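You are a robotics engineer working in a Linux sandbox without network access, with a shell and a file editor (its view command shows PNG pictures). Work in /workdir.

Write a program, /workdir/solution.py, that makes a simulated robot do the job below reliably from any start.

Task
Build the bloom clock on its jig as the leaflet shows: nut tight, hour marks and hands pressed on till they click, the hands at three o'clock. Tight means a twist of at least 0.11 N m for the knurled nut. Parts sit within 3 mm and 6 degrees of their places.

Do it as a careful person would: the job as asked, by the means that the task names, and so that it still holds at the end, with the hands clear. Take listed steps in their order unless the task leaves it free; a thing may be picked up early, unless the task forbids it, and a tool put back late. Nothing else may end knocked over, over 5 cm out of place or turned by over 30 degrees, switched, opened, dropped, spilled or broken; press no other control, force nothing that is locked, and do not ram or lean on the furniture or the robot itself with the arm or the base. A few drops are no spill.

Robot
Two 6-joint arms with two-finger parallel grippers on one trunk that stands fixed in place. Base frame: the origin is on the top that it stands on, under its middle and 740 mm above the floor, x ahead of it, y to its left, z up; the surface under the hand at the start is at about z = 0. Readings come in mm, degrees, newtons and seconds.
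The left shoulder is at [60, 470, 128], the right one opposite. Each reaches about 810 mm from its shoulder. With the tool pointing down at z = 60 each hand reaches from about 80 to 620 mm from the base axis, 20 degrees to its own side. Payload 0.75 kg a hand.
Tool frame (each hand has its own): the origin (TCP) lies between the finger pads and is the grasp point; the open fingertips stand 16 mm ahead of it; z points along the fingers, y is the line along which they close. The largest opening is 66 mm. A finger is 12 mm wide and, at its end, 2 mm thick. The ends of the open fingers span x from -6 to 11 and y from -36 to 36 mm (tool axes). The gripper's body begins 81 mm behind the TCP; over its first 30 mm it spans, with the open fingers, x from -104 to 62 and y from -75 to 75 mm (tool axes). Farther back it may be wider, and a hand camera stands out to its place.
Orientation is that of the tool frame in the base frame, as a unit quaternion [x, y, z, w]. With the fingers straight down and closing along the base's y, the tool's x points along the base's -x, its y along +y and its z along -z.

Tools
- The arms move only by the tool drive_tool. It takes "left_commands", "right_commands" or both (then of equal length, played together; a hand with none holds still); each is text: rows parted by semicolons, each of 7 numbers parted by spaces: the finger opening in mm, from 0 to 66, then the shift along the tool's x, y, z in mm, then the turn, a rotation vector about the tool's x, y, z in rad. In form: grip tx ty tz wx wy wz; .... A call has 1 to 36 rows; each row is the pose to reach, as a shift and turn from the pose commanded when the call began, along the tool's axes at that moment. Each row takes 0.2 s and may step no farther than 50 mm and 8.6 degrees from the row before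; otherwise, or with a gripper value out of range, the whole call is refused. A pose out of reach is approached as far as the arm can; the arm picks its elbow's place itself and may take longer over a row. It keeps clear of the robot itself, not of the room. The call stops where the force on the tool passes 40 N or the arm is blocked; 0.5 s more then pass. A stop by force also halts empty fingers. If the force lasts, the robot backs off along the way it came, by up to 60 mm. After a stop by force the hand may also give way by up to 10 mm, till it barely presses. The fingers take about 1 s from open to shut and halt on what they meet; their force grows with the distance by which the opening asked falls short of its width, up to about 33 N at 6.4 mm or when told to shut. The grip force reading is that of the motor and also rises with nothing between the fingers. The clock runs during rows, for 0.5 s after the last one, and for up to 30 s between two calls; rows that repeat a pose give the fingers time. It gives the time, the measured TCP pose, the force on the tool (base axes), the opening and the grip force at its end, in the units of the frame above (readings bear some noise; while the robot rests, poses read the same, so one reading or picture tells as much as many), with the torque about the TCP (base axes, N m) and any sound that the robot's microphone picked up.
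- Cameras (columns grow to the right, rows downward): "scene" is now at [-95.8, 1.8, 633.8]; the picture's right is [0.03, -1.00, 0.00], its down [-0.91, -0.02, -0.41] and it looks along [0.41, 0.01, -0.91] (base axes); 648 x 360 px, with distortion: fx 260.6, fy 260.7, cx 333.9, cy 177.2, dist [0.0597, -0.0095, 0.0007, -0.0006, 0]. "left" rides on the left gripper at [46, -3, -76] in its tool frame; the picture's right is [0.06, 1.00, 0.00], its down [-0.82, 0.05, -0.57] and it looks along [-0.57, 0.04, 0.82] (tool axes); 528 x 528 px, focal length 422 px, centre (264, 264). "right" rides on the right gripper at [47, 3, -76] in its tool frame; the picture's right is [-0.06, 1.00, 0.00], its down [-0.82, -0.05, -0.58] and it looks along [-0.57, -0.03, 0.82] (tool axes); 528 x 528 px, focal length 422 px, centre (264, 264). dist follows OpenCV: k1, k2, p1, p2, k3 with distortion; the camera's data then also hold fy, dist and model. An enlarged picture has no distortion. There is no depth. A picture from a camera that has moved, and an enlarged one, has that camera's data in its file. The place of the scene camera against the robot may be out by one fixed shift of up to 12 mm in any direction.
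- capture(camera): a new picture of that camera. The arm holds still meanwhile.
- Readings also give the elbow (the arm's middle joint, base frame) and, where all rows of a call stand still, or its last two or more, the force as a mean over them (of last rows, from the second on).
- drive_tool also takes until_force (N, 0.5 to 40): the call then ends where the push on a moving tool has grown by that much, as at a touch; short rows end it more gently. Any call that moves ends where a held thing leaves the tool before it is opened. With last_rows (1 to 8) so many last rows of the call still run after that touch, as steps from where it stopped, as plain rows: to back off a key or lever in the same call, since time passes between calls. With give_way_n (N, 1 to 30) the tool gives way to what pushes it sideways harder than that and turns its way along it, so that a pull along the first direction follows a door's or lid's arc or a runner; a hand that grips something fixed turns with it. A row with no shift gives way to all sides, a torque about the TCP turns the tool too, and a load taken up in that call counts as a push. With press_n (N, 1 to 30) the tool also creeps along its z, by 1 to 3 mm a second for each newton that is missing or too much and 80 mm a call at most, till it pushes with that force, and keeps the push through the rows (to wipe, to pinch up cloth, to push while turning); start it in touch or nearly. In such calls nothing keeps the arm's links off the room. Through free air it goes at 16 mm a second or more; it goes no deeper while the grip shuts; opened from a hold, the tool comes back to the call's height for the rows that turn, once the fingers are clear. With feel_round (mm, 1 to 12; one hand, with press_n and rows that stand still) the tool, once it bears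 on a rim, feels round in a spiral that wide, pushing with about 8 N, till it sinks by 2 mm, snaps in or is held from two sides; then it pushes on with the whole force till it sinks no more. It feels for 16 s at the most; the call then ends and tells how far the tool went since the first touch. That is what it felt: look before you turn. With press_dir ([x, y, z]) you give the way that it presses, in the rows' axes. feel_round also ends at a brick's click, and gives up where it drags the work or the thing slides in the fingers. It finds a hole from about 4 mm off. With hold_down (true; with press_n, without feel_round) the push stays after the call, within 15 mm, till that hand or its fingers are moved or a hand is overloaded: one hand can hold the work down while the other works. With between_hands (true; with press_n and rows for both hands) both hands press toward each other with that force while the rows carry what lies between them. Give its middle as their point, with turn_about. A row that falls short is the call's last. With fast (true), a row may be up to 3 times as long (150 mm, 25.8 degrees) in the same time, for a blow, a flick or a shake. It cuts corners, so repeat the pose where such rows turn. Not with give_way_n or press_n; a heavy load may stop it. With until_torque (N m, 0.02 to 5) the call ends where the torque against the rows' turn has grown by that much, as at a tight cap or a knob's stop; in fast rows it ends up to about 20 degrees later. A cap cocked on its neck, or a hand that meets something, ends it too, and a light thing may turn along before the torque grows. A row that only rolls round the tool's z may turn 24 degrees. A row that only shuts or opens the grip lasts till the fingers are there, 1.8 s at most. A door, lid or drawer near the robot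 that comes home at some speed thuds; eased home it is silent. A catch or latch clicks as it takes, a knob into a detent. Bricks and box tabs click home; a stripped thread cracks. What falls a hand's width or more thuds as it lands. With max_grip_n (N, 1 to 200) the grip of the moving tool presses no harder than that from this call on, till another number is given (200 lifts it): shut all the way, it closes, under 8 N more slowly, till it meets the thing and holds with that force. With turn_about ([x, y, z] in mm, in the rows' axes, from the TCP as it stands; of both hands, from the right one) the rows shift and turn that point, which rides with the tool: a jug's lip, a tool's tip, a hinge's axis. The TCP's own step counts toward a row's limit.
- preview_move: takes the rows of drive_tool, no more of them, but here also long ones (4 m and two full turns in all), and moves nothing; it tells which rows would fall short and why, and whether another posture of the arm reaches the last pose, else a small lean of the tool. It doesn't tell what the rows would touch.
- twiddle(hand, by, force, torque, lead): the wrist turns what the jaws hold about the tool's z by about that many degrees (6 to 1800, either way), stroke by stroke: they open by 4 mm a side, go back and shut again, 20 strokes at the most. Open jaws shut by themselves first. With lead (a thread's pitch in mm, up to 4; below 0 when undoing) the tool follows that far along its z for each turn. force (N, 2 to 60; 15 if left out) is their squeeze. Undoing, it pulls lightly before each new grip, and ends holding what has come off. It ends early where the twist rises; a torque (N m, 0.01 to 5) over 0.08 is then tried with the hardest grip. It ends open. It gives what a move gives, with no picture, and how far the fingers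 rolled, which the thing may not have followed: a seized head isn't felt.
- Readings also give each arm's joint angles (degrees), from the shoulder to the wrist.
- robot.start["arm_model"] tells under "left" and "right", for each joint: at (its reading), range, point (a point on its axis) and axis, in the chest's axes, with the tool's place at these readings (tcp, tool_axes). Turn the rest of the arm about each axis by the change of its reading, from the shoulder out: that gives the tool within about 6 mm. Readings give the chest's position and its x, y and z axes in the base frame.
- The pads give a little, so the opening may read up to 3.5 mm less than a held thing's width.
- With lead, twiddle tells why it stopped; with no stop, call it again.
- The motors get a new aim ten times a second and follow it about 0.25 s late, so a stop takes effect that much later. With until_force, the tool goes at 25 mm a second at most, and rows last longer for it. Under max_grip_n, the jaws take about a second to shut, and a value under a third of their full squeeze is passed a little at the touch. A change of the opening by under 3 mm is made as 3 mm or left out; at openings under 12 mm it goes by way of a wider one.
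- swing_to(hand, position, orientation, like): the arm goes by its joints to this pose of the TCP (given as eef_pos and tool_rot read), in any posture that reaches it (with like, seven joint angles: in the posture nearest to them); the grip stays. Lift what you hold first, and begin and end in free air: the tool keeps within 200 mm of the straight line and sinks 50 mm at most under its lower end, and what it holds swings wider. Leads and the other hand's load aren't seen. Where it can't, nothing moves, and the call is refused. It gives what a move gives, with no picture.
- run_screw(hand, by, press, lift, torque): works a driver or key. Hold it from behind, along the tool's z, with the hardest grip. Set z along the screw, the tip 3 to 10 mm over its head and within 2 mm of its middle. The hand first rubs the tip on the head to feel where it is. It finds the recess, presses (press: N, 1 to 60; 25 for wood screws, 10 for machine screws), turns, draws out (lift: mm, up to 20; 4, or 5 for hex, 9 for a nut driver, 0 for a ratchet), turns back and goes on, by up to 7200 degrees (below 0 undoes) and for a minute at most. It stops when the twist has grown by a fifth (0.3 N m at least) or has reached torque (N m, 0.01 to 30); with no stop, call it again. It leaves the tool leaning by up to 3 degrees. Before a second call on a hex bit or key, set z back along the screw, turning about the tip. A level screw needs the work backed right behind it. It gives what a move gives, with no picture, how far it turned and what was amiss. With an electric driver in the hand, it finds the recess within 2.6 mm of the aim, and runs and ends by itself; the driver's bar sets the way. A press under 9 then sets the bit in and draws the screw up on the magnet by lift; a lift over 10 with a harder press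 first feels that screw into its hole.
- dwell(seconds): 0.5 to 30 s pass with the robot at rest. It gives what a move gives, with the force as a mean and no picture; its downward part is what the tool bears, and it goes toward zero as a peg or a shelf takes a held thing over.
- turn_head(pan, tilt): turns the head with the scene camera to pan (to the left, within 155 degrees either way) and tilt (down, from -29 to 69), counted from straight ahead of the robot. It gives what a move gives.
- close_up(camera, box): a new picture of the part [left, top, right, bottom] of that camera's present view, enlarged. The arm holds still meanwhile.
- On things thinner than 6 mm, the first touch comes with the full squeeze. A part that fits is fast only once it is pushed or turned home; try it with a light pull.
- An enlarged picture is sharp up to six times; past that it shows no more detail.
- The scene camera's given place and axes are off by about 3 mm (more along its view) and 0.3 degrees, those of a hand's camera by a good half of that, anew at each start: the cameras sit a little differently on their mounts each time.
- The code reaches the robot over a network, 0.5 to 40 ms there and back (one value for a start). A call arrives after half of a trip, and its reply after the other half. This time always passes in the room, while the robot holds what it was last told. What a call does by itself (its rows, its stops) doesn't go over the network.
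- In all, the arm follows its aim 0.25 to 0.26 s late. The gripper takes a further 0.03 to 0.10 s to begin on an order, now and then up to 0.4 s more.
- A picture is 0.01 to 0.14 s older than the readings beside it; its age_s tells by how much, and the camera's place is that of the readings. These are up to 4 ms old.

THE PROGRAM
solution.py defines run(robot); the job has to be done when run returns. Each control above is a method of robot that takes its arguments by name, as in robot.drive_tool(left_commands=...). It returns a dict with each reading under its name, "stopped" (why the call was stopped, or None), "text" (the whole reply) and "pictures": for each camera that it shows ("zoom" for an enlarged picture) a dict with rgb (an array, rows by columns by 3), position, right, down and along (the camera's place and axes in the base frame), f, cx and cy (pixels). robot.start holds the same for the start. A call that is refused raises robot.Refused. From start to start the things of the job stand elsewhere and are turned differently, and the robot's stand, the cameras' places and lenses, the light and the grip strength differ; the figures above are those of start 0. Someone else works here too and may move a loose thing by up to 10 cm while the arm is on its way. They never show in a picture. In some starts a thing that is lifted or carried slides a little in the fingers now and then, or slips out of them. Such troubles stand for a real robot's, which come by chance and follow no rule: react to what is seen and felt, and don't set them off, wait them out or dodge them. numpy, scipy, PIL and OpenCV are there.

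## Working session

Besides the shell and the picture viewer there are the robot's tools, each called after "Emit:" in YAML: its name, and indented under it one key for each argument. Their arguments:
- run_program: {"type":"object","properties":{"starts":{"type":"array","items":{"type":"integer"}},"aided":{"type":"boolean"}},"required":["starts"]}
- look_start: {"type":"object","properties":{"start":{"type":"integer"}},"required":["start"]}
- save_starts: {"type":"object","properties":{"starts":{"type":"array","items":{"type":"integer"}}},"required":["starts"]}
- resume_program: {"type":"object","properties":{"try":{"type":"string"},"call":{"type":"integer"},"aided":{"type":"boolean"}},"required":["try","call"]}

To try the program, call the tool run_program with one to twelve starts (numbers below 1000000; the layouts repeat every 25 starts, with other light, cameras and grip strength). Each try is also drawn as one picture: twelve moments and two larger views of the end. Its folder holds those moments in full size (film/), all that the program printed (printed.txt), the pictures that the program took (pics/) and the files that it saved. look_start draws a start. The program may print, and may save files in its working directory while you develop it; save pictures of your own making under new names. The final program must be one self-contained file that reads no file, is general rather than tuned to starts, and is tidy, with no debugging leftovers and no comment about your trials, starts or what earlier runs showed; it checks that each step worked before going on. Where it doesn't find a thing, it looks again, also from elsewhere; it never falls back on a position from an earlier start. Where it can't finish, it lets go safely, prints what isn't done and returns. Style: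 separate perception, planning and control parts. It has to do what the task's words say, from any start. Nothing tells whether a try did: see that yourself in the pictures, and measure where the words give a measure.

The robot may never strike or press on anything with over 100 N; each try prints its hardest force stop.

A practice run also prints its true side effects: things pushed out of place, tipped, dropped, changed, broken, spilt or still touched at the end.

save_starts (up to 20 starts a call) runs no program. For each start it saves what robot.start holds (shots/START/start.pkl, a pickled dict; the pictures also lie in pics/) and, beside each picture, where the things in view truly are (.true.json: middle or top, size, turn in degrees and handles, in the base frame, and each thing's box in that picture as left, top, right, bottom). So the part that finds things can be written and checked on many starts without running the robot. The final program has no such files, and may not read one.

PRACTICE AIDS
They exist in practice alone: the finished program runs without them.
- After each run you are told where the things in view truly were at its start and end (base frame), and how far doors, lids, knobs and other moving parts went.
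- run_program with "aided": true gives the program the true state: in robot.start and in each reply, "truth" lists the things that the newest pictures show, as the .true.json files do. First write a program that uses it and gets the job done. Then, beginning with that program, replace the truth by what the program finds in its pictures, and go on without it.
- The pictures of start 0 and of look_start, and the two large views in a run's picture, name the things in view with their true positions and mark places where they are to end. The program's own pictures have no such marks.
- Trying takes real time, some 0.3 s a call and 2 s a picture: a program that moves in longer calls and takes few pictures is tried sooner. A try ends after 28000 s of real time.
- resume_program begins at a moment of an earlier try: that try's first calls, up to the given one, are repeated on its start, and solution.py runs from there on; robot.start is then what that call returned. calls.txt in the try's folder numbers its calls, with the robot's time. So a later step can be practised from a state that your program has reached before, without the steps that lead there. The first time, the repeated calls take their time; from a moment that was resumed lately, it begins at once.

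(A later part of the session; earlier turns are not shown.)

```bash
cd /workdir; cat src/g_close.py src/j_calibration.py src/k_bench.py
```

```text
# ======================================================================================
# Perception: measuring things closely, with a hand's camera
# ======================================================================================

def turned_body(piece):
    return np.concatenate([circle(radius, height, 40) for radius, height in piece])


def case_body():
    return np.concatenate([box_corners(np.subtract(inset, (CASE_HALF, CASE_HALF, 0)), np.subtract((CASE_HALF, CASE_HALF, CASE_TOP), inset))
                           for inset in ((0, 2, 2), (2, 0, 2), (2, 2, 0), (0.6, 0.6, 2), (0.6, 2, 0.6), (2, 0.6, 0.6))])


def blade_body(kind):
    length, width = BLADE_LENGTH[kind], BLADE_HALF_WIDTH[kind]
    corners = [(0, 2.6), (0.72 * length, width), (length, 0)]
    return np.array([(x, side * y, z) for x, y in corners for side in (-1, 1) for z in (0, 0.9)])


def bodies_of(kind):
    """The corners of each convex body of a part."""
    extra = [case_body()] if kind == "movement" else [blade_body(kind)] if kind in BLADE_LENGTH else []
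    return [turned_body(piece) for piece in PIECES[kind]] + extra


def faces_camera(view, frame, height):
    """Whether a camera looks onto the plane at this height in a frame from above, and not at a graze."""
    return unit(apply(inverse(frame), view.eye) - height * UP)[2] > 0.25


def mark_outline(kind, view, frame):
    pin, head = (turned_body(piece) for piece in PIECES[kind])
    (end, foot), (radius, top) = PIECES[kind][0][0], PIECES[kind][1][-1]
    parts = [(goldness(view), silhouette_edges(view, frame, body, 1.0, [other])) for body, other in ((pin, head), (head, pin))]
    if faces_camera(view, frame, top):
        parts.append((view.rgb, circle_edges(radius, top, 24)))
    elif apply(inverse(frame), view.eye)[2] < foot:
        parts.append((view.rgb, np.r_[circle_edges(end, foot, 10), silhouette_edges(view, frame, pin, 1.5)]))
    return parts


def washer_outline(kind, view, frame):
    return [(redness(view), silhouette_edges(view, frame, turned_body(PIECES[kind][0]), 1.2))]


def nut_outline(kind, view, frame):
    top = PIECES[kind][0][-1][1]
    return [(brightness(view), circle_edges(BORE[kind], top, 40, hole=True)), (view.rgb, circle_edges(10.7, top, 24))]


def hand_outline(kind, view, frame):
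    hub, blade, top = turned_body(PIECES[kind][0]), blade_body(kind), PIECES[kind][0][-1][1]
    return [(tealness(view), silhouette_edges(view, frame, hub, 0.8, [blade])),
            (tealness(view), silhouette_edges(view, frame, blade, 2.5, [hub])),
            (view.rgb, circle_edges(BORE[kind], top, 20))]


def shaft_outline(view, frame, lowest=0):
    """The movement's pin, its white sleeve and its threaded bush, from one of them upward."""
    bodies = [turned_body(piece) for piece in PIECES["movement"]]
    images = goldness(view), view.channel(-0.6, 0, 1.3), goldness(view)
    return [(images[index], silhouette_edges(view, frame, bodies[index], 0.8, bodies[index + 1:])) for index in range(lowest, 3)]


def movement_outline(kind, view, frame):
    shaft = [turned_body(piece) for piece in PIECES[kind]]
    return [(darkness(view), silhouette_edges(view, frame, case_body(), 2.5, shaft))] + shaft_outline(view, frame)


OUTLINES = {"small mark": mark_outline, "large mark": mark_outline, "washer": washer_outline, "nut": nut_outline,
            "hour hand": hand_outline, "minute hand": hand_outline, "movement": movement_outline}


def outline_of(kind):
    return partial(OUTLINES[kind], kind)


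def jig_outline(view, frame):
    base = turned_body([(JIG_RADIUS, 0), (JIG_RADIUS, JIG_TOP - 0.5)])
    tops = [circle_edges(POST_RADIUS - 0.4, POST_TOP, 12) + [place, np.zeros(3)] for place in circle(POST_CIRCLE, 0, 6)]
    bracket = [(NEST_OUTER, NEST_GAP), (NEST_OUTER, NEST_OUTER), (NEST_GAP, NEST_OUTER),
               (NEST_GAP, NEST_INNER), (NEST_INNER, NEST_INNER), (NEST_INNER, NEST_GAP)]
    tops += [polygon_edges(np.c_[bracket, np.full(6, NEST_TOP)] @ rot_z(turn), 3) for turn in range(0, 360, 90)]
    return [(woodness(view), silhouette_edges(view, frame, base, 6)), (view.rgb, np.concatenate(tops))]


def finger_outline(opening, view, frame):
    corners = np.array([[-4.2, 0.6, 8], [-1.6, -0.13, 16], [9.0, -0.13, 16], [10.2, 7.3, 6]]) + [0, opening / 2, 0]
    return [(darkness(view), polygon_edges(chain, 0.8, closed=False)) for chain in (corners[::-1], corners * [1, -1, 1])]


def resting(kind, middle, floor, turn):
    """A part that rests on a top with this turn, with its middle over a place."""
    frame = pose(middle, turn) @ pose(-GRIPS[kind].middle * UP)
    lowest = min(apply(frame, turned_body(piece))[:, 2].min() for piece in PIECES[kind])
    return Part(kind, shifted(frame, (floor - lowest) * UP))


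def ways_to_lie(part):
    """How a part that was found roughly may truly lie."""
    kind, frame = part
    if kind in MARKS:
        middle = middle_of(part)
        floor = min(apply(frame, turned_body(piece))[:, 2].min() for piece in PIECES[kind])
        turns = [np.eye(3), rot_y(180)] + [rot_z(way) @ rot_y(tilt) for tilt in (44, 90) for way in range(0, 360, 15)]
        return [resting(size, middle, floor, turn) for size in MARKS for turn in turns]
    turns = np.arange(-9, 9.1, 1.5) if kind == "movement" or kind in BLADE_LENGTH else [0]
    return [Part(size, frame @ pose(rotation=rot_z(turn))) for size in (BLADE_LENGTH if kind in BLADE_LENGTH else [kind]) for turn in turns]


def measure_part(view, guesses, reach, tilt=0.0, held=False):
    """The best of some guesses, fitted to a picture; None if none of them fits.

    The part is sought within reach across the line of sight, and its axis within the tilt.
    Unless it is held, it keeps the height that was guessed.
    """
    found = [(*search_outline(view, outline_of(guess.kind), guess.frame, reach), guess) for guess in guesses]
    found.sort(key=lambda item: -item[1])
    fits = []
    for frame, share, (kind, guess) in found[:4]:
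        if share > max(0.3, 0.8 * found[0][1]):
            if not held:
                frame = pose(view.on_plane(view.project(frame[:3, 3]), guess[2, 3]), frame[:3, :3])
            lean = max(tilt, 5.0 if abs(frame[2, 2]) < 0.9 and len(guesses) > 1 else 0.0)
            spin = 0.0 if kind in ROUND else 3.0
            fits.append((*fit_outline([view], outline_of(kind), frame, (2, 2, 2 * held, lean, lean, spin)), kind))
    frame, share, kind = max(fits, key=lambda item: item[1], default=(None, 0.0, None))
    measure_part.log = [(round(f[1], 2), f[2][:2], round(angle_between(f[0][:3, 2], UP))) for f in fits], round(found[0][1], 2)
    return Part(kind, frame) if share > 0.6 else None


# ======================================================================================
# Calibration: where the arms and the cameras truly are
# ======================================================================================

Sighting = namedtuple("Sighting", "camera stated seen place")


class Calibration:
    """The errors of the joints' readings, the arms' bases and the cameras, fitted to sightings of the face and of the fingertips."""

    # How large the errors may be: of each arm's joints, of its base, of its camera, and of the scene camera.
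    SPREADS = np.array([[2.5] * 6] * 2 + [[3.5, 3.5, 1.5, 0.35, 0.35, 0.05]] * 2 + [[1.2, 1.2, 2, 0.25, 0.25, 0.25]] * 2
                       + [[8, 8, 8, 0.3, 0.3, 0.3]])

    def __init__(self, mount_turns):
        self.stated_mounts = {side: pose(CAMERA_PLACE[side], mount_turns[side]) for side in SHOULDER}
        self.errors = np.zeros_like(self.SPREADS)
        self.offsets, self.bases, self.mounts = self.meaning(self.errors)
        self.fingertips = {}
        self.faces = []
        self.sightings = []

    def meaning(self, errors):
        """Each arm's true joint angles less its read ones, its base, and each camera's pose in its tool's or stated frame."""
        bases = {side: pose(SHOULDER[side]) @ nudge(error) for side, error in zip(SHOULDER, errors[2:])}
        mounts = {side: self.stated_mounts[side] @ nudge(error) for side, error in zip(SHOULDER, errors[4:])}
        return dict(zip(SHOULDER, errors)), bases, {**mounts, "scene": nudge(errors[6])}

    def add_face(self, face):
        """Starts a new place at which the face lies still."""
        self.faces.append(face)

    def add_sighting(self, camera, stated, seen):
        """The face's pose as a camera sees it; `stated` is the scene camera's stated pose, or an arm's read joints."""
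        self.sightings.append(Sighting(camera, stated, seen, len(self.faces) - 1))

    def add_fingertips(self, side, seen):
        """The point between the fingertips as that hand's camera sees it."""
        self.fingertips[side] = seen

    def solve(self):
        """Fits everything anew; gives each sighting's miss in units of its expected scatter."""
        def unpack(values):
            errors, changes = np.split(values.reshape(-1, 6), [len(self.errors)])
            return errors, [face @ nudge(change) for face, change in zip(self.faces, changes)]

        def misses(values):
            errors, faces = unpack(values)
            offsets, bases, mounts = self.meaning(errors)
            result = []
            for camera, stated, seen, place in self.sightings:
                carrier = stated if camera == "scene" else tool_pose(bases[camera], stated + offsets[camera])
                expected = inverse(carrier @ mounts[camera]) @ faces[place]
                turn = np.degrees(cv2.Rodrigues(expected[:3, :3] @ seen[:3, :3].T)[0].ravel())
                miss = np.r_[(expected[:3, 3] - seen[:3, 3]) / (0.1 + 0.0006 * seen[2, 3]), turn / 0.08]
                result.append(miss / (1 + (miss @ miss / 40) ** 2) ** 0.125)
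            result += [(apply(mounts[side], seen) - FINGERTIPS) / 0.2 for side, seen in self.fingertips.items()]
            result += [face[:2, 2] / 0.002 for face in faces]
            result.append([(faces[0][2, 3] - FACE_REST_TOP - FACE_THICKNESS) / 0.2])
            return np.concatenate(result + [(errors / self.SPREADS).ravel()])

        start = np.r_[self.errors.ravel(), np.zeros(6 * len(self.faces))]
        fit = least_squares(misses, start, method="lm", max_nfev=5 * (len(start) + 1))
        self.errors, self.faces = unpack(fit.x)
        self.offsets, self.bases, self.mounts = self.meaning(self.errors)
        return np.sqrt((fit.fun[:6 * len(self.sightings)].reshape(-1, 6) ** 2).mean(1))


# ======================================================================================
# Planning: what stands where, and how near an arm comes to it
# ======================================================================================

class Solid:
    """A convex obstacle: all that lies behind some planes and, given a radius, within that of its frame's z."""

    def __init__(self, frame, planes, radius=None, margin=0.0):
        self.back, self.planes, self.radius, self.margin = inverse(frame), np.array(planes, float), radius, margin

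    @classmethod
    def box(cls, frame, low, high, margin=0.0):
        return cls(frame, np.c_[np.r_[-np.eye(3), np.eye(3)], np.r_[np.negative(low), high]], None, margin)

    @classmethod
    def drum(cls, frame, radius, bottom, top, margin=0.0):
        return cls(frame, [[0, 0, -1, -bottom], [0, 0, 1, top]], radius, margin)

    def distance(self, points):
        local = apply(self.back, points)
        beyond = local @ self.planes[:, :3].T - self.planes[:, 3]
        if self.radius is not None:
            beyond = np.c_[beyond, np.hypot(local[:, 0], local[:, 1]) - self.radius]
        return np.sqrt((np.maximum(beyond, 0) ** 2).sum(1)) + np.minimum(beyond.max(1), 0) - self.margin


def part_solids(part, margin=0.0):
    solids = [Solid.drum(part.frame, max(radius for radius, _ in piece), piece[0][1], piece[-1][1], margin) for piece in PIECES[part.kind]]
    if part.kind == "movement":
        solids.append(Solid.box(part.frame, (-CASE_HALF, -CASE_HALF, 0), (CASE_HALF, CASE_HALF, CASE_TOP), margin))
    if part.kind in BLADE_LENGTH:
        solids.append(Solid.box(part.frame, (0, -5, 0), (BLADE_LENGTH[part.kind], 5, 1.5), margin))
    return solids


def box_skin(low, high, step):
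    """Points on the surface of a box."""
    lines = [np.linspace(a, b, int((b - a) / step) + 2) for a, b in zip(low, high)]
    points = np.array(list(product(*lines)))
    return points[np.any((points == low) | (points == high), axis=1)]


@lru_cache(maxsize=None)
def hand_balls(opening):
    """Balls (x, y, z, radius) that stand for a hand; the radii also allow for errors in its turn."""
    balls = [np.c_[skin, np.full(len(skin), 5.0)] for skin in (box_skin(*box, 15) for box in HAND_BOXES)]
    for height in (0, 3, 6, 10, 15, 21, 28, 36, 44, 52, 61, 70, 80, 92):
        least, most, inner, outer = (np.interp(height, FINGER[:, 0], column) for column in FINGER.T[1:])
        section = np.unique(box_skin((least, inner, 0), (most, outer, 0), 5 + height / 8), axis=0)
        for side in (-1, 1):
            balls.append(np.c_[section[:, 0], side * (section[:, 1] + opening / 2),
                               np.tile([FINGERTIP_Z - height, 0.05 * height], (len(section), 1))])
    return np.concatenate(balls)


def part_balls(part):
    """Balls that stand for a part that is carried."""
    points = [circle(radius, height, 8) for piece in PIECES[part.kind] for radius, height in piece]
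    if part.kind == "movement":
        points.append(box_skin((-CASE_HALF, -CASE_HALF, 0), (CASE_HALF, CASE_HALF, CASE_TOP), 9))
    if part.kind in BLADE_LENGTH:
        points.append(box_skin((0, -4, 0), (BLADE_LENGTH[part.kind], 4, 1), 6))
    points = apply(part.frame, np.concatenate(points))
    return np.c_[points, np.zeros(len(points))]


class Bench:
    """What is known of the table and the things on it."""

    def __init__(self):
        self.leaflet = self.jig = self.board = self.face = self.face_rest = None
        self.loose = []
        self.examined = []
        self.fitted = []

    def replace(self, old, new):
        """Puts a closer measure of a loose part, or nothing, in the place of an older one."""
        self.loose = [part for part in self.loose if part is not old] + [new] * (new is not None)
        self.examined += [new] * (new is not None)

    def on_board(self, point, inset=0.0):
        return self.board is not None and np.all(np.abs(apply(inverse(self.board), point)[:2]) < np.subtract(BOARD_HALF, inset))

    def on_face(self, point, inset=0.0):
        return self.face is not None and flat_distance(point, self.face[:3, 3]) < FACE_RADIUS - inset

    def on_jig(self, point, inset=0.0):
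        return self.jig is not None and flat_distance(point, self.jig[:3, 3]) < JIG_RADIUS - inset

    def foot_under(self, view, pixel, rise):
        """The foot of a thing of which a pixel shows a point this high, on the first top that can bear it."""
        tops = [(BOARD_TOP, self.on_board), (JIG_TOP, self.on_jig)]
        if self.face is not None:
            tops.insert(0, (self.face[2, 3], self.on_face))
        for height, bears in tops:
            if bears(view.on_plane(pixel, height + rise), 3):
                return view.on_plane(pixel, height + rise) - rise * UP
        return view.on_plane(pixel, rise) - rise * UP

    def may_lie_at(self, point):
        """Whether a loose part may lie here: in the open, and where none has been fitted."""
        return (min(solid.distance(point[None] + 20 * UP)[0] for solid in self.room()) > -10 and point[1] < BENCH_HIGH[1] - 60
                and all(flat_distance(point, part.frame[:3, 3]) > 12 for part in self.fitted))

    def room(self):
        """The bounds of the work space, the robot's own feet and the leaflet."""
        solids = [Solid(pose(), [[0, 1, 0, BENCH_LOW[1]]], margin=15), Solid.drum(pose(), 45, 0, 700, 10),
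                  Solid(pose(), [[0, -1, 0, -285], [0, 0, 1, 25]], margin=5), Solid(pose([480, 400, 0]), [[*rot_y(25) @ [-1, 0, 0], 0], [0, -1, 0, 0]], margin=5)]
        solids += [Solid.drum(pose(shoulder * [1, 1, 0]), radius, 0, top, 5) for shoulder in SHOULDER.values()
                   for radius, top in ((103, 20), (80, 165))]
        if self.leaflet is not None:
            solids.append(Solid(self.leaflet, [[*rot_y(LEAFLET_LEAN) @ [-1, 0, 0], 0], [0, 0, 1, LEAFLET_HEIGHT],
                                               [0, 1, 0, LEAFLET_HALF_WIDTH + 8], [0, -1, 0, LEAFLET_HALF_WIDTH + 8]], margin=5))
        return solids

    def solids(self, without=(), face=True):
        """All obstacles but some parts."""
        solids = self.room() + [Solid(pose(), [[0, 0, 1, 0]])]
        if self.jig is not None:
            solids += [Solid.drum(self.jig, JIG_RADIUS, 0, JIG_TOP),
                       Solid.box(self.jig, (-NEST_OUTER, -NEST_OUTER, 0), (NEST_OUTER, NEST_OUTER, NEST_TOP))]
            solids += [Solid.drum(self.jig @ pose(place), POST_RADIUS, 0, POST_TOP) for place in circle(POST_CIRCLE, 0, 6)]
        if self.board is not None:
            solids += [Solid.box(self.board, (-BOARD_HALF[0], -BOARD_HALF[1], 0), (*BOARD_HALF, BOARD_TOP)),
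                       Solid.drum(self.board @ pose(BOARD_POST), 6, 0, WASHER_REST)]
        if self.face_rest is not None:
            solids.append(Solid.drum(self.face_rest, FACE_REST_RADIUS, 0, FACE_REST_TOP))
        if self.face is not None and face:
            solids.append(Solid.drum(self.face, FACE_RADIUS, -FACE_THICKNESS, 0))
        for parts, margin in ((self.loose, 1.5), (self.fitted, 0.0)):
            solids += [solid for part in parts if not any(part is other for other in without) for solid in part_solids(part, margin)]
        return solids


def clearance(solids, base, joints, opening, held=None, enough=30.0):
    """How near an arm comes to obstacles, counted up to what is enough; `held` is a part in its tool frame."""
    elbow, wrist, tool = arm_chain(base, joints)
    balls = hand_balls(round(opening))
    if held is not None:
        balls = np.concatenate([balls, part_balls(held)])
    points = np.concatenate([apply(tool, balls[:, :3]), np.linspace(elbow, wrist, 8)])
    radii = np.r_[balls[:, 3], np.full(8, LINK_RADIUS)]
    # Only what comes near a few large balls round the hand has to be looked at closely.
    coarse = np.concatenate([apply(tool, [[0, 0, 0], [-15, 0, -110]]), np.linspace(elbow, wrist, 4)])
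    sizes = np.array([100, 130, 90, 90, 90, 90])
    return min([enough] + [(solid.distance(points) - radii).min() for solid in solids
                           if (solid.distance(coarse) - sizes).min() < enough])
```

```bash
cd /workdir; cat src/l_plan.py src/l_transfer.py src/l_zface.py
```

```text
# ======================================================================================
# Planning: postures, ways and looks
# ======================================================================================

# About where a hand's camera is in the tool frame, and the way from there to the fingertips.
EYE = np.mean(list(CAMERA_PLACE.values()), 0)
SIGHT = unit(np.array([-43.0, 0.0, 89.0]))


def posture(base, tool):
    """Joint angles for a tool pose, if they lie within the ranges that are used."""
    joints = joints_for(base, tool)
    return joints if joints is not None and np.all((joints > JOINT_LOW) & (joints < JOINT_HIGH)) else None


def strain(joints):
    """How awkward a posture is."""
    return max(0, 75 - joints[2]) / 8 + (joints[3] / 60) ** 2 + max(0, 45 - joints[4]) / 12 + (joints[5] / 110) ** 2


def park_posture(base):
    """Where an arm waits, out of the scene camera's way."""
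    return posture(base, pose(base[:3, 3] * [1, 0.8, 0] + [240, 0, 300], TOOL_DOWN))


def raised(base, joints, height):
    """A posture lifted till the TCP is at least this high, and drawn in as far as that needs."""
    tool = tool_pose(base, joints)
    inward = -rot_z(joints[0])[:, 0]
    for pull in range(0, 200, 20):
        result = posture(base, shifted(tool, max(0, height - tool[2, 3]) * UP + pull * inward))
        if result is not None:
            return result
    return joints


def leg_size(base, start, end):
    """How far the TCP goes and how far the tool turns between two postures, at the quickest rate on the way."""
    tools = [tool_pose(base, joints) for joints in np.linspace(start, end, 5)]
    steps = [inverse(before) @ after for before, after in zip(tools, tools[1:])]
    return (4 * max(np.linalg.norm(step[:3, 3]) for step in steps),
            4 * max(np.linalg.norm(turn_vector(step[:3, :3])) for step in steps))


def gentle_shares(strides):
    """The share of a way that is done after each row, if it is so many full strides long and begins and ends gently."""
    count = int(strides) + 3
    paces = np.minimum(np.minimum(np.arange(count) + 1, count - np.arange(count)), 3)
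    return np.cumsum(paces) / paces.sum()


def plan_slide(base, start, goal, stride):
    """Postures, one for each row, that take the tool straight from one pose to another."""
    step = inverse(start) @ goal
    strides = max(np.linalg.norm(step[:3, 3]) / stride, np.linalg.norm(turn_vector(step[:3, :3])) / 5)
    postures = [joints_for(base, blend(start, goal, share)) for share in gentle_shares(strides)]
    if any(joints is None for joints in postures):
        raise Trouble("a pose is out of reach")
    return postures


def fewest_joints(rates, miss, enough):
    """A change of one or two of the finer joints that makes up for a miss, given how each joint moves the point."""
    best = (np.inf, None)
    for chosen in ([], [0], [4], [3], [0, 4], [3, 4], [0, 3]):
        change = np.zeros(6)
        if chosen:
            change[chosen] = np.linalg.lstsq(rates[chosen].T, miss, rcond=None)[0]
        left = np.linalg.norm(miss - change @ rates)
        effort = np.abs(change) @ np.linalg.norm(rates, axis=1) / max(np.linalg.norm(miss), 1e-3)
        best = min(best, (100 * max(0, left - enough) + len(chosen) + effort + 0.4 * (3 in chosen), change), key=lambda pair: pair[0])
    return best[1]


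def plan_way(solids, base, start, goal, opening, held=None, keep=25.0):
    """Postures between which an arm can go straight, as low as it keeps clear. The ends may lie nearer to things."""
    ends = [(tool_pose(base, joints)[:3, 3], clearance(solids, base, joints, opening, held, keep)) for joints in (start, goal)]

    def free(before, after):
        length, turn = leg_size(base, before, after)
        for joints in np.linspace(before, after, int(length / 15 + turn / 8) + 2):
            place = tool_pose(base, joints)[:3, 3]
            need = min(keep, *(gap - 1 + 0.15 * np.linalg.norm(place - end) for end, gap in ends))
            if clearance(solids, base, joints, opening, held, keep) < need:
                return False
        return True

    for middle, height in product(([], [park_posture(base)]), (0, 60, 100, 130, 170, 230, 300)):
        way = [start, raised(base, start, height), *middle, raised(base, goal, height), goal]
        way = way[:1] + [after for before, after in zip(way, way[1:]) if np.abs(after - before).max() > 1e-3]
        if all(free(before, after) for before, after in zip(way, way[1:])):
            return way[1:]
    raise Trouble("there is no free way")


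def looking(target, distance, turn):
    """The tool pose with this turn whose camera has a point in line with the fingertips."""
    return pose(target - turn @ (EYE + distance * SIGHT), turn)


def in_sight(solids, eye, point, radius):
    """Whether a ball round a point can be seen, but for what is right next to it."""
    span = np.linalg.norm(eye - point)
    steps = np.arange(2 * radius + 6, span, 4.0)
    line = point + steps[:, None] * (eye - point) / span
    return all(np.all(solid.distance(line) > radius * (1 - steps / span)) for solid in solids)


def merged(bench, found, eye):
    """The loose parts, from those found in a new picture and those known before."""
    def family(part):
        return part.kind.split()[-1]

    solids, parts = bench.solids(bench.loose), list(found)
    for old in bench.loose:
        near = [new for new in parts if family(new) == family(old) and flat_distance(middle_of(new), middle_of(old)) < 8]
        hidden = not in_sight(solids, eye, middle_of(old) + 3 * UP, 0) or not in_sight(solids, eye + [0, 0, -40], middle_of(old), 0)
        if near and any(old is part for part in bench.examined) or hidden:
            parts = [new for new in parts if not any(new is other for other in near)] + [old]
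    return parts


def plan_look(solids, base, target, distance, opening, avoid=()):
    """An easy posture from which the hand's camera sees a point, from other sides than those to be avoided."""
    options = []
    for yaw, pitch in product(range(-165, 181, 15), (0, -15, 15, -30, 30)):
        tool = looking(target, distance, tool_turn(yaw, pitch))
        joints = posture(base, tool)
        if joints is not None and all(angle_between(tool[:3, :3] @ SIGHT, sight) > 20 for sight in avoid):
            options.append((strain(joints) + abs(pitch) / 20, joints, apply(tool, EYE)))
    for _, joints, eye in sorted(options, key=lambda option: option[0]):
        if in_sight(solids, eye, target, 8) and clearance(solids, base, joints, opening) > 15:
            return joints
    raise Trouble("there is no place to look from")


def plan_face_looks(solids, base, face, count, keep):
    """Postures from which a hand's camera sees the face, as unlike each other as may be; an easy one comes first."""
    options, outward = [], heading(face[:3, 3] - base[:3, 3])
    for distance, bearing, slant, roll in product((230, 330, 450, 600), (-50, -20, 0, 20, 50), (10, 30, 45, 57), (-100, -45, 0, 45, 100)):
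        turn = tool_turn(outward + bearing + roll)
        turn = swing_onto(turn @ SIGHT, rot_z(outward + bearing) @ rot_y(-slant) @ -UP) @ turn
        joints = posture(base, looking(face[:3, 3], distance, turn))
        if joints is not None and joints[1] > -25 and clearance(solids, base, joints, WIDE_OPEN, None, keep + 1) > keep:
            options.append((strain(joints) + abs(distance - 330) / 50 + slant / 30, joints))
    chosen = [joints for _, joints in sorted(options, key=lambda option: option[0])[:1]]
    while 0 < len(chosen) < min(count, len(options)):
        chosen.append(max((joints for _, joints in options),
                          key=lambda joints: min(np.linalg.norm((joints - other) * [2, 2, 2, 1, 1.5, 0.6]) for other in chosen)))
    return chosen[:1] + sorted(chosen[1:], key=lambda joints: joints[5])


# ======================================================================================
# Planning: grasps and transfers
# ======================================================================================

# How a part is to be taken: the tool's pose in the part's frame, and the fingers' opening on the way in.
Grasp = namedtuple("Grasp", "tool opening")
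HOVER = 28.0
RELEASE = 8.0


def tilt_of(frame):
    return angle_between(frame[:3, 2], UP)


def levelled(part):
    """A round part's frame, turned about its axis so that its y is level; other parts stay as they are."""
    if part.kind not in ROUND:
        return part
    return Part(part.kind, pose(part.frame[:3, 3], rot_z(heading(part.frame[:3, 2])) @ rot_y(tilt_of(part.frame))))


def spins_of(frame):
    """The turns about a levelled frame's axis at which the fingers close level."""
    return range(0, 360, 15) if abs(frame[2, 2]) > 0.97 else (0, 180)


def equivalents(kind, frame):
    """The frames in which a part would sit the same."""
    spins = spins_of(frame) if kind in ROUND else range(0, 360, 90 if kind == "movement" else 360)
    return [frame @ pose(rotation=rot_z(spin)) for spin in spins]


def tool_on(kind, spin, pitch):
    """The tool's pose in a part's frame, with the fingertips as far down its sides as they may be."""
    grip, turn = GRIPS[kind], tool_turn(spin, pitch)
    if abs(pitch) > 62:
        return pose(grip.middle * UP - turn @ (FINGERTIPS - 2 * UP), turn)
    aside = -2.6 if kind == "nut" and pitch == 0 else np.clip(-pitch / 22, -2, 2)
    height = grip.lowest + (5 - abs(aside)) * abs(np.sin(np.radians(pitch)))
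    return pose(height * UP - turn @ (FINGERTIPS + [aside, 0, 0]), turn)


def backed(tool, distance):
    return tool @ pose([0, 0, -distance])


def hover_over(tool, rise):
    """A pose this much higher, and shifted so that the hand's camera sees past what it holds."""
    sight = tool[:3, :3] @ SIGHT
    away = unit(tool[:3, 0] * [-1, -1, 0])
    return shifted(tool, rise * UP + 18 * away * (1 if sight @ away > -0.1 else -1))


def pose_cost(base, tool):
    """How awkward a tool pose is; infinite if it can't be had."""
    lean = angle_between(tool[:3, 2], -UP)
    joints = posture(base, tool) if lean < 61 else None
    return np.inf if joints is None else strain(joints) + (lean / 25) ** 2


def room_cost(solids, base, tools, opening):
    """How cramped the first of some poses is; infinite if the hand can't be at each of them."""
    postures = [posture(base, tool) for tool in (shifted(tools[0], 5 * UP), *tools)]
    if any(joints is None for joints in postures) or any(clearance(solids, base, joints, opening + 2, None, 1) < 0.5 for joints in postures[1:]):
        return np.inf
    return 4 - clearance(solids, base, postures[0], opening + 12, None, 4)


def cheapest(options, extra):
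    """Of (cost, option) pairs, the option whose cost is least once extra(option) is added, with that cost."""
    best = (np.inf, None)
    for cost, option in sorted(options, key=lambda pair: pair[0]):
        if cost >= best[0]:
            break
        best = min(best, (cost + extra(option), option), key=lambda pair: pair[0])
    return best


def plan_seating(solids, base, held, seats, slack=0.0):
    """Of the seats, listed with a cost each, the best one for a part that is held so, and its whole cost."""
    back = inverse(held.frame)

    def room(seat):
        tool = shifted(seat @ back, slack * UP)
        tools = [tool, backed(tool, HOVER / 2), backed(tool, HOVER), hover_over(tool, 20 + THREADING.get(held.kind, 0))]
        return room_cost(solids, base, tools, GRIPS[held.kind].width + RELEASE)

    return cheapest([(cost + pose_cost(base, frame @ back), frame) for cost, seat in seats for frame in equivalents(held.kind, seat)], room)


def plan_grasp(solids, base, part, seats):
    """The best way to take a part so that it can be brought to one of the seats, and its cost."""
    kind, frame = part
    steep = kind in MARKS and (tilt_of(frame) > 15 or any(tilt_of(seat) > 15 for _, seat in seats))
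    pitches = range(-145, 146, 5) if steep else (0, -10, 10, -18, 18, -25, 25, -32, 32)
    seatings = {}

    def rest_of_cost(option):
        spin, pitch, opening = option
        tool = tool_on(kind, spin, pitch)
        key = (pitch, 0 if kind in ROUND else spin)
        if key not in seatings:
            seatings[key] = plan_seating(solids, base, Part(kind, inverse(tool_on(kind, key[1], pitch))), seats)[0]
        if seatings[key] == np.inf:
            return np.inf
        tools = [backed(frame @ tool, distance) for distance in (0, 10, HOVER)] + [shifted(frame @ tool, HOVER * UP)]
        return seatings[key] + room_cost(solids, base, tools, opening)

    poses = [(pose_cost(base, frame @ tool_on(kind, spin, pitch)), spin, pitch) for spin in spins_of(frame) for pitch in pitches]
    cost, option = cheapest([(cost + extra, (spin, pitch, GRIPS[kind].width + gap))
                             for cost, spin, pitch in poses for gap, extra in ((12, 0), (6, 2))], rest_of_cost)
    return cost, option and Grasp(tool_on(kind, *option[:2]), option[2])


# ======================================================================================
# Planning: the face between two hands
# ======================================================================================

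RIM_OPENING = 50.0
RIM_LEAN = 26.0
RIM_GAP = 9.0


def rim_point(bite):
    """The point of the tool frame between the fingers' far edges, this high over their ends."""
    return np.array([np.interp(bite, FINGER[:, 0], FINGER[:, 1]), 0, FINGERTIP_Z - bite])


def tool_at_rim(bearing, bite, gap=0.0):
    """In the face's frame, the pose of a hand whose two fingers lean under the rim at a bearing, or stand off it by a gap."""
    half = RIM_OPENING / 2 + np.interp(bite, FINGER[:, 0], FINGER[:, 3])
    turn = tool_turn(bearing + 180, -RIM_LEAN)
    touch = rot_z(bearing) @ [np.sqrt(FACE_RADIUS ** 2 - half ** 2) + gap, 0, -FACE_THICKNESS]
    return pose(touch - turn @ rim_point(bite), turn)


def plan_rim_hold(solids, bases, face, seat, bite):
    """For each hand, the bearing in the face's frame at which it best takes the face to bring it to its seat."""
    def spread(bearing):
        return {"left": bearing, "right": bearing + 180}

    def cost(bearing):
        total = 0.0
        for (side, own), frame in product(spread(bearing).items(), (face, seat)):
            tools = [frame @ tool_at_rim(own, bite, gap) for gap in (0, RIM_GAP)] + [shifted(frame @ tool_at_rim(own, bite), 50 * UP)]
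            postures = [posture(bases[side], tool) for tool in tools]
            if any(joints is None for joints in postures):
                return np.inf
            room = min(clearance(solids, bases[side], joints, RIM_OPENING, None, 10) for joints in postures)
            total += np.inf if room < 1.5 else max(map(strain, postures)) + (10 - room) / 2
        return total

    least, bearing = min((cost(bearing), bearing) for bearing in range(20, 161, 5))
    if least == np.inf:
        raise Trouble("there is no room for both hands at the face's rim")
    return spread(bearing)
```

```bash
cd /workdir; cat src/m_arm.py src/n_cameras.py src/p_rig.py
```

```text
# ======================================================================================
# Control: one arm
# ======================================================================================

class Arm:
    """Drives one arm in true coordinates, allowing for its joints' offsets, sag, friction and softness."""

    STIFFNESS = np.array([0.75, 4.6, 4.0, 0.175, 0.65, 0.18])  # N m for each degree that a joint trails its aim
    SAG = np.array([0, 1.67, 0.81, 4.25, 1.17, 0])  # degrees for each metre of lever
    FRICTION = np.array([0.13, 0.41, 0.39, 0.15, 0.21, 0.14])  # degrees that a moving joint trails by
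    LOAD_FRICTION = np.array([0, 0.84, 0, 0, 0, 0])  # and so many more for each metre of lever

    def __init__(self, robot, side):
        self.robot, self.side = robot, side
        self.stated_base = self.base = pose(SHOULDER[side])
        self.offsets = np.zeros(6)
        self.take(robot.start)
        self.aim = self.read.copy()
        self.grip = WIDE_OPEN
        self.sticking = np.zeros((2, 6))  # degrees by which each joint has turned out to stick beyond that, either way

    def take(self, reply):
        self.reply = reply
        self.stated = pose(reply[self.side + "_eef_pos"], Rotation.from_quat(reply[self.side + "_tool_rot"]).as_matrix())
        self.read = joints_for(self.stated_base, self.stated)
        self.opening = reply[self.side + "_opening"]

    @property
    def joints(self):
        return self.read + self.offsets

    @property
    def tool(self):
        return tool_pose(self.base, self.joints)

    def aim_for(self, joints, sense=0):
        """The aim that holds true joint angles, or that just brings each joint there in a sense (-1, 0 or 1)."""
        lever = levers(self.base, joints)
        return joints - self.offsets - self.SAG * lever + sense * (self.FRICTION + self.LOAD_FRICTION * np.abs(lever))

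    def bias_for(self, joints, point, force):
        """What has to be added to the aim, in a posture, for a point of the tool frame to push with a force."""
        return joint_torques(self.base, joints, apply(tool_pose(self.base, joints), point), force) / self.STIFFNESS

    def rates(self, point):
        """How a point that rides with the hand moves for a degree of each joint, one row for each."""
        points, axes = joint_axes(self.base, self.joints)
        return np.radians(np.cross(axes, point - points))

    def rows(self, aims):
        back, rows = inverse(tool_pose(self.stated_base, self.aim)), []
        for aim in aims:
            step = back @ tool_pose(self.stated_base, aim)
            rows.append(" ".join(f"{value:.6f}" for value in (self.grip, *step[:3, 3], *np.radians(turn_vector(step[:3, :3])))))
        return "; ".join(rows)

    def drive(self, aims, **options):
        drive_together({self: aims}, **options)

    def rest(self):
        """Makes the place where the arm is its aim, whatever it was told before."""
        self.aim = self.aim_for(self.joints)
        goal = tool_pose(self.stated_base, self.aim)
        self.take(self.robot.swing_to(hand=self.side, position=goal[:3, 3].tolist(),
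                                      orientation=Rotation.from_matrix(goal[:3, :3]).as_quat().tolist(),
                                      like=np.insert(self.aim * JOINT_SENSE[self.side], 2, 0).tolist()))

    def aims_through(self, postures):
        """Aims that bring the arm through postures, one for each row, and leave it at ease in the last."""
        steps = np.diff([self.joints, *postures], axis=0)
        aims = [self.aim_for(joints, np.clip(step / 0.01, -1, 1)) for joints, step in zip(postures, steps)]
        return aims + aims[-1:] + [self.aim_for(postures[-1])]

    def follow(self, way, stride=42.0):
        """Goes by its joints through some postures, starting and stopping gently at each."""
        postures = []
        for start, end in zip([self.joints, *way], way):
            length, turn = leg_size(self.base, start, end)
            postures += [start + share * (end - start) for share in gentle_shares(max(length / stride, turn / 7.0))]
        self.drive(self.aims_through(postures))

    def slide(self, goal, stride=8.0):
        """Takes the tool straight to a pose."""
        self.drive(self.aims_through(plan_slide(self.base, self.tool, goal, stride)))

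    def jog(self, change, point):
        """Turns some joints by a little and keeps the others still; learns from where a point of the tool frame gets to."""
        before, sense = apply(self.tool, point), np.sign(change)
        goal, turned = self.joints + change, np.flatnonzero(change)
        entries = (sense[turned] > 0).astype(int), turned
        urge = np.zeros(6)
        urge[turned] = sense[turned] * self.sticking[entries]
        self.drive([self.aim_for(goal, sense) + urge] * 2 + [self.aim_for(goal) + urge / 2])
        rates = self.rates(before)[turned]
        lacking = change[turned] - np.linalg.lstsq(rates.T, apply(self.tool, point) - before, rcond=None)[0]
        self.sticking[entries] = np.clip(self.sticking[entries] + 0.6 * sense[turned] * lacking, -0.1, 0.35)

    def settle(self, point, target, within, way=None, slack=None):
        """Brings a point of the tool frame onto a line through a target, and, given a slack, that near along it.

        Unless another way is given, the line is that along which the shoulder alone moves the point.
        """
        for attempt in range(16):
            here = apply(self.tool, point)
            rates = self.rates(here)
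            line = unit(rates[1] if way is None else way)
            miss = target - here
            along = miss @ line
            aside = miss - along * line
            ease = 1 + max(0, attempt - 5) / 10
            short = slack is not None and abs(along) > slack * ease
            if np.linalg.norm(aside) < within * ease and not short:
                return True
            change = np.array([0, short * along / (rates[1] @ line), 0, 0, 0, 0])
            rates -= np.outer(rates @ line, line)
            self.jog(change + fewest_joints(rates, aside - change @ rates, 0.7 * within), point)
        return False

    def sink(self, depth):
        """Lowers the hand by the shoulder alone; it bears on what it meets with about 1 N for each mm left."""
        start, shoulder = self.joints, np.eye(6)[1]
        turn = -depth / self.rates(self.tool[:3, 3])[1, 2]
        shares = gentle_shares(abs(depth) / 3)
        self.drive([self.aim_for(start + share * turn * shoulder, np.sign(turn) * shoulder) for share in (*shares, 1)])

    def push(self, point, forces, spare):
        """Pushes down with a point of the tool frame, with each of these forces in turn, then eases off.

        The push is kept up over so many mm, should the thing give. Tells whether it clicked.
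        """
        here, shoulder = apply(self.tool, point), np.eye(6)[1]
        base = self.aim_for(self.joints - spare / self.rates(here)[1, 2] * shoulder, shoulder)
        biases = [self.bias_for(self.joints, point, -force * UP) for force in (*forces, forces[-1], forces[-1] / 2)]
        self.drive([base + bias for bias in biases] + [base])
        return "click" in self.reply["text"]

    def set_grip(self, opening, squeeze=200):
        self.grip = opening
        self.drive([self.aim] * 2, max_grip_n=squeeze)


def drive_together(aims, **options):
    """Sends joint aims, one for each row, to one arm or to both."""
    robot, count = next((arm.robot, len(rows)) for arm, rows in aims.items())
    for first in range(0, count, 36):
        parts = {arm: rows[first:first + 36] for arm, rows in aims.items()}
        reply = robot.drive_tool(**{arm.side + "_commands": arm.rows(rows) for arm, rows in parts.items()}, **options)
        for arm, rows in parts.items():
            arm.take(reply)
            arm.aim = np.array(rows[-1])
        if reply["stopped"]:
            for arm in aims:
                arm.rest()
            raise Trouble(f"an arm was stopped: {reply['stopped']}")


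# ======================================================================================
# Control: the cameras
# ======================================================================================

class Cameras:
    """Takes pictures, takes the colour cast out of them and gives them their true camera poses."""

    def __init__(self, robot, arms, calibration):
        self.robot, self.arms, self.calibration = robot, arms, calibration
        self.last = dict(robot.start["pictures"])
        self.casts = {name: table_colour(picture["rgb"]) for name, picture in self.last.items()}

    def view_of(self, name, picture):
        if name == "scene":
            view = View(picture, stated_frame(picture) @ self.calibration.mounts[name])
        else:
            arm = self.arms[name]
            view = View(picture, arm.tool @ self.calibration.mounts[name])
            view.covers = [apply(arm.tool, corners) for corners in finger_covers(arm.opening)]
        view.rgb *= self.casts[name].mean() / self.casts[name]
        return view

    def whole(self, name):
        self.last[name] = self.robot.capture(camera=name)["pictures"][name]
        return self.present(name)

    def present(self, name):
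        """How a camera stands now, with its last whole picture."""
        return self.view_of(name, self.last[name])

    def enlarged(self, name, corner, size):
        box = [int(round(value)) for value in (*corner, *(corner + size))]
        return self.view_of(name, self.robot.close_up(camera=name, box=box)["pictures"]["zoom"])

    def close(self, name, point, radius):
        """An enlarged picture of a ball round a point."""
        present = self.present(name)
        size = present.size * np.clip(2 * radius * present.scale(point) / present.size[1], 1 / 6, 1)
        return self.enlarged(name, np.clip(present.project(point) - size / 2, 0, present.size - size), size)

    def survey(self):
        """The whole bench from the scene camera, pieced together from enlarged pictures."""
        whole = self.whole("scene")
        places = box_skin((*BENCH_LOW, 0), (*BENCH_HIGH, 0), 20)
        pixels = np.clip(whole.project(places), 1, whole.size - 1)
        size = whole.size * max(0.52 * whole.focal[0] / whole.size[0], 1 / 6)
        tiles = []
        for cell in np.unique((pixels - pixels.min(0)) // (size - 8), axis=0):
            tile = self.enlarged("scene", np.clip(pixels.min(0) + cell * (size - 8) - 4, 0, whole.size - size), size)
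            grid = np.stack(np.meshgrid(*(np.arange(4.0, length - 4, 4) for length in tile.size)), -1)
            same = whole.sample(whole.rgb, whole.project(tile.eye + 500 * tile.ray(grid)))
            tile.rgb *= np.median(same / np.maximum(tile.sample(tile.rgb, grid), 1))
            tiles.append(tile)
        return overhead(tiles, BENCH_LOW, BENCH_HIGH, 1.5)


# ======================================================================================
# Control: arms and cameras together
# ======================================================================================

class Rig:
    """The robot with what it knows of itself and of the bench."""

    def __init__(self, robot):
        self.robot = robot
        self.arms = {side: Arm(robot, side) for side in SHOULDER}
        self.calibration = Calibration({side: arm.stated[:3, :3].T @ stated_frame(robot.start["pictures"][side])[:3, :3]
                                        for side, arm in self.arms.items()})
        self.cameras = Cameras(robot, self.arms, self.calibration)
        self.bench = Bench()

    def travel(self, arm, goal, held=None, keep=25.0):
        """Takes an arm to a posture, round all that is known to stand on the bench."""
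        if goal is None:
            raise Trouble("a pose is out of reach")
        way = plan_way(self.bench.solids(), arm.base, arm.joints, goal, max(arm.opening, arm.grip), held, keep)
        if way:
            arm.follow(way)

    def park(self, arm):
        if np.abs(arm.joints - park_posture(arm.base)).max() > 8:
            self.travel(arm, park_posture(arm.base))

    def set_up(self):
        """Finds out where the fixed things stand and how the arms and cameras truly sit."""
        for arm in self.arms.values():
            arm.rest()
            self.park(arm)
            self.sight_fingertips(arm)
        self.robot.turn_head(pan=-17, tilt=56)
        view, face = self.locate_face()
        self.calibration.add_face(face)
        self.add_sighting("scene", view.stated, inverse(view.frame) @ face)
        self.bench.face_rest = pose(face[:3, 3] * [1, 1, 0])
        self.survey_fixtures()
        for arm in self.arms.values():
            self.calibrate(arm, 8)
        self.survey_fixtures()

    def survey_fixtures(self):
        view, bench = self.cameras.survey(), self.bench
        bench.leaflet, bench.jig = find_leaflet(view), find_jig(view)
        if bench.leaflet is None or bench.jig is None:
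            raise Trouble("the jig or the leaflet is not to be seen")
        bench.board = find_board(view, bench.jig)
        bench.loose = find_parts(view, bench)

    def survey(self):
        """Looks over the bench anew; parts that were seen closely, or that are hidden now, are kept in mind."""
        for arm in self.arms.values():
            self.park(arm)
        view = self.cameras.survey()
        self.bench.loose = merged(self.bench, find_parts(view, self.bench), view.eye)

    def add_sighting(self, camera, stated, seen):
        self.calibration.add_sighting(camera, stated, seen)
        self.calibration.solve()
        for side, arm in self.arms.items():
            arm.base, arm.offsets = self.calibration.bases[side], self.calibration.offsets[side]
        self.bench.face = self.calibration.faces[-1]

    def locate_face(self):
        """The face's pose as the scene camera sees it."""
        middle = spot_face(self.cameras.whole("scene"), [280, 0, FACE_REST_TOP + FACE_THICKNESS], 300)
        if middle is not None:
            view, guess = self.cameras.close("scene", middle, 115), pose(middle)
            face = fit_face(view, search_face(view, guess, 20, face_variants(view, guess, np.arange(-45, 45, 1.5), scales=(0.97, 1, 1.03))))
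            face = face if face is None else face_upright(view, face)
            if face is not None:
                return view, face
        raise Trouble("the face is not to be seen")

    def sight_fingertips(self, arm):
        views = [self.cameras.close(arm.side, apply(arm.tool, FINGERTIPS + [0, side * arm.opening / 2, 0]), 16) for side in (-1, 1)]
        for view in views:
            view.covers = []
        tool, share = fit_outline(views, partial(finger_outline, arm.opening), arm.tool, (3, 3, 3, 0, 0, 0), (4, 2.5, 1.2, 0.6, 0.3))
        if share > 0.7:
            self.calibration.add_fingertips(arm.side, apply(inverse(views[0].frame) @ tool, FINGERTIPS))

    def calibrate(self, arm, count):
        """Shows the face to a hand's camera from several postures, keeping well clear while little is known."""
        known = sum(sighting.camera == arm.side for sighting in self.calibration.sightings)
        for joints in plan_face_looks(self.bench.solids(), arm.base, self.bench.face, count, 65 if known < 3 else 35):
            with suppress(Trouble):
                self.travel(arm, joints, keep=50 if known < 3 else 30)
                known += self.sight_face(arm, known < 2)
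        self.park(arm)
        if known < 4:
            raise Trouble(f"the {arm.side} hand's camera does not make out the face")

    def sight_face(self, arm, rough):
        guess = self.bench.face
        view = self.cameras.close(arm.side, guess[:3, 3], 150 if rough else 110)
        middle = spot_face(view, guess[:3, 3], 100)
        if middle is None:
            return False
        turn = swing_onto(guess[:3, 3] - view.eye, middle - view.eye)
        guess = pose(view.eye + turn @ (guess[:3, 3] - view.eye), turn @ guess[:3, :3])
        variants = face_variants(view, guess, np.arange(-9, 9.1, 1.5), (-6, -3, 0, 3, 6), np.arange(0.88, 1.13, 0.03))
        face = fit_face(view, search_face(view, guess, 15, variants))
        if face is not None:
            self.add_sighting(arm.side, arm.read, inverse(view.frame) @ face)
        return face is not None
```

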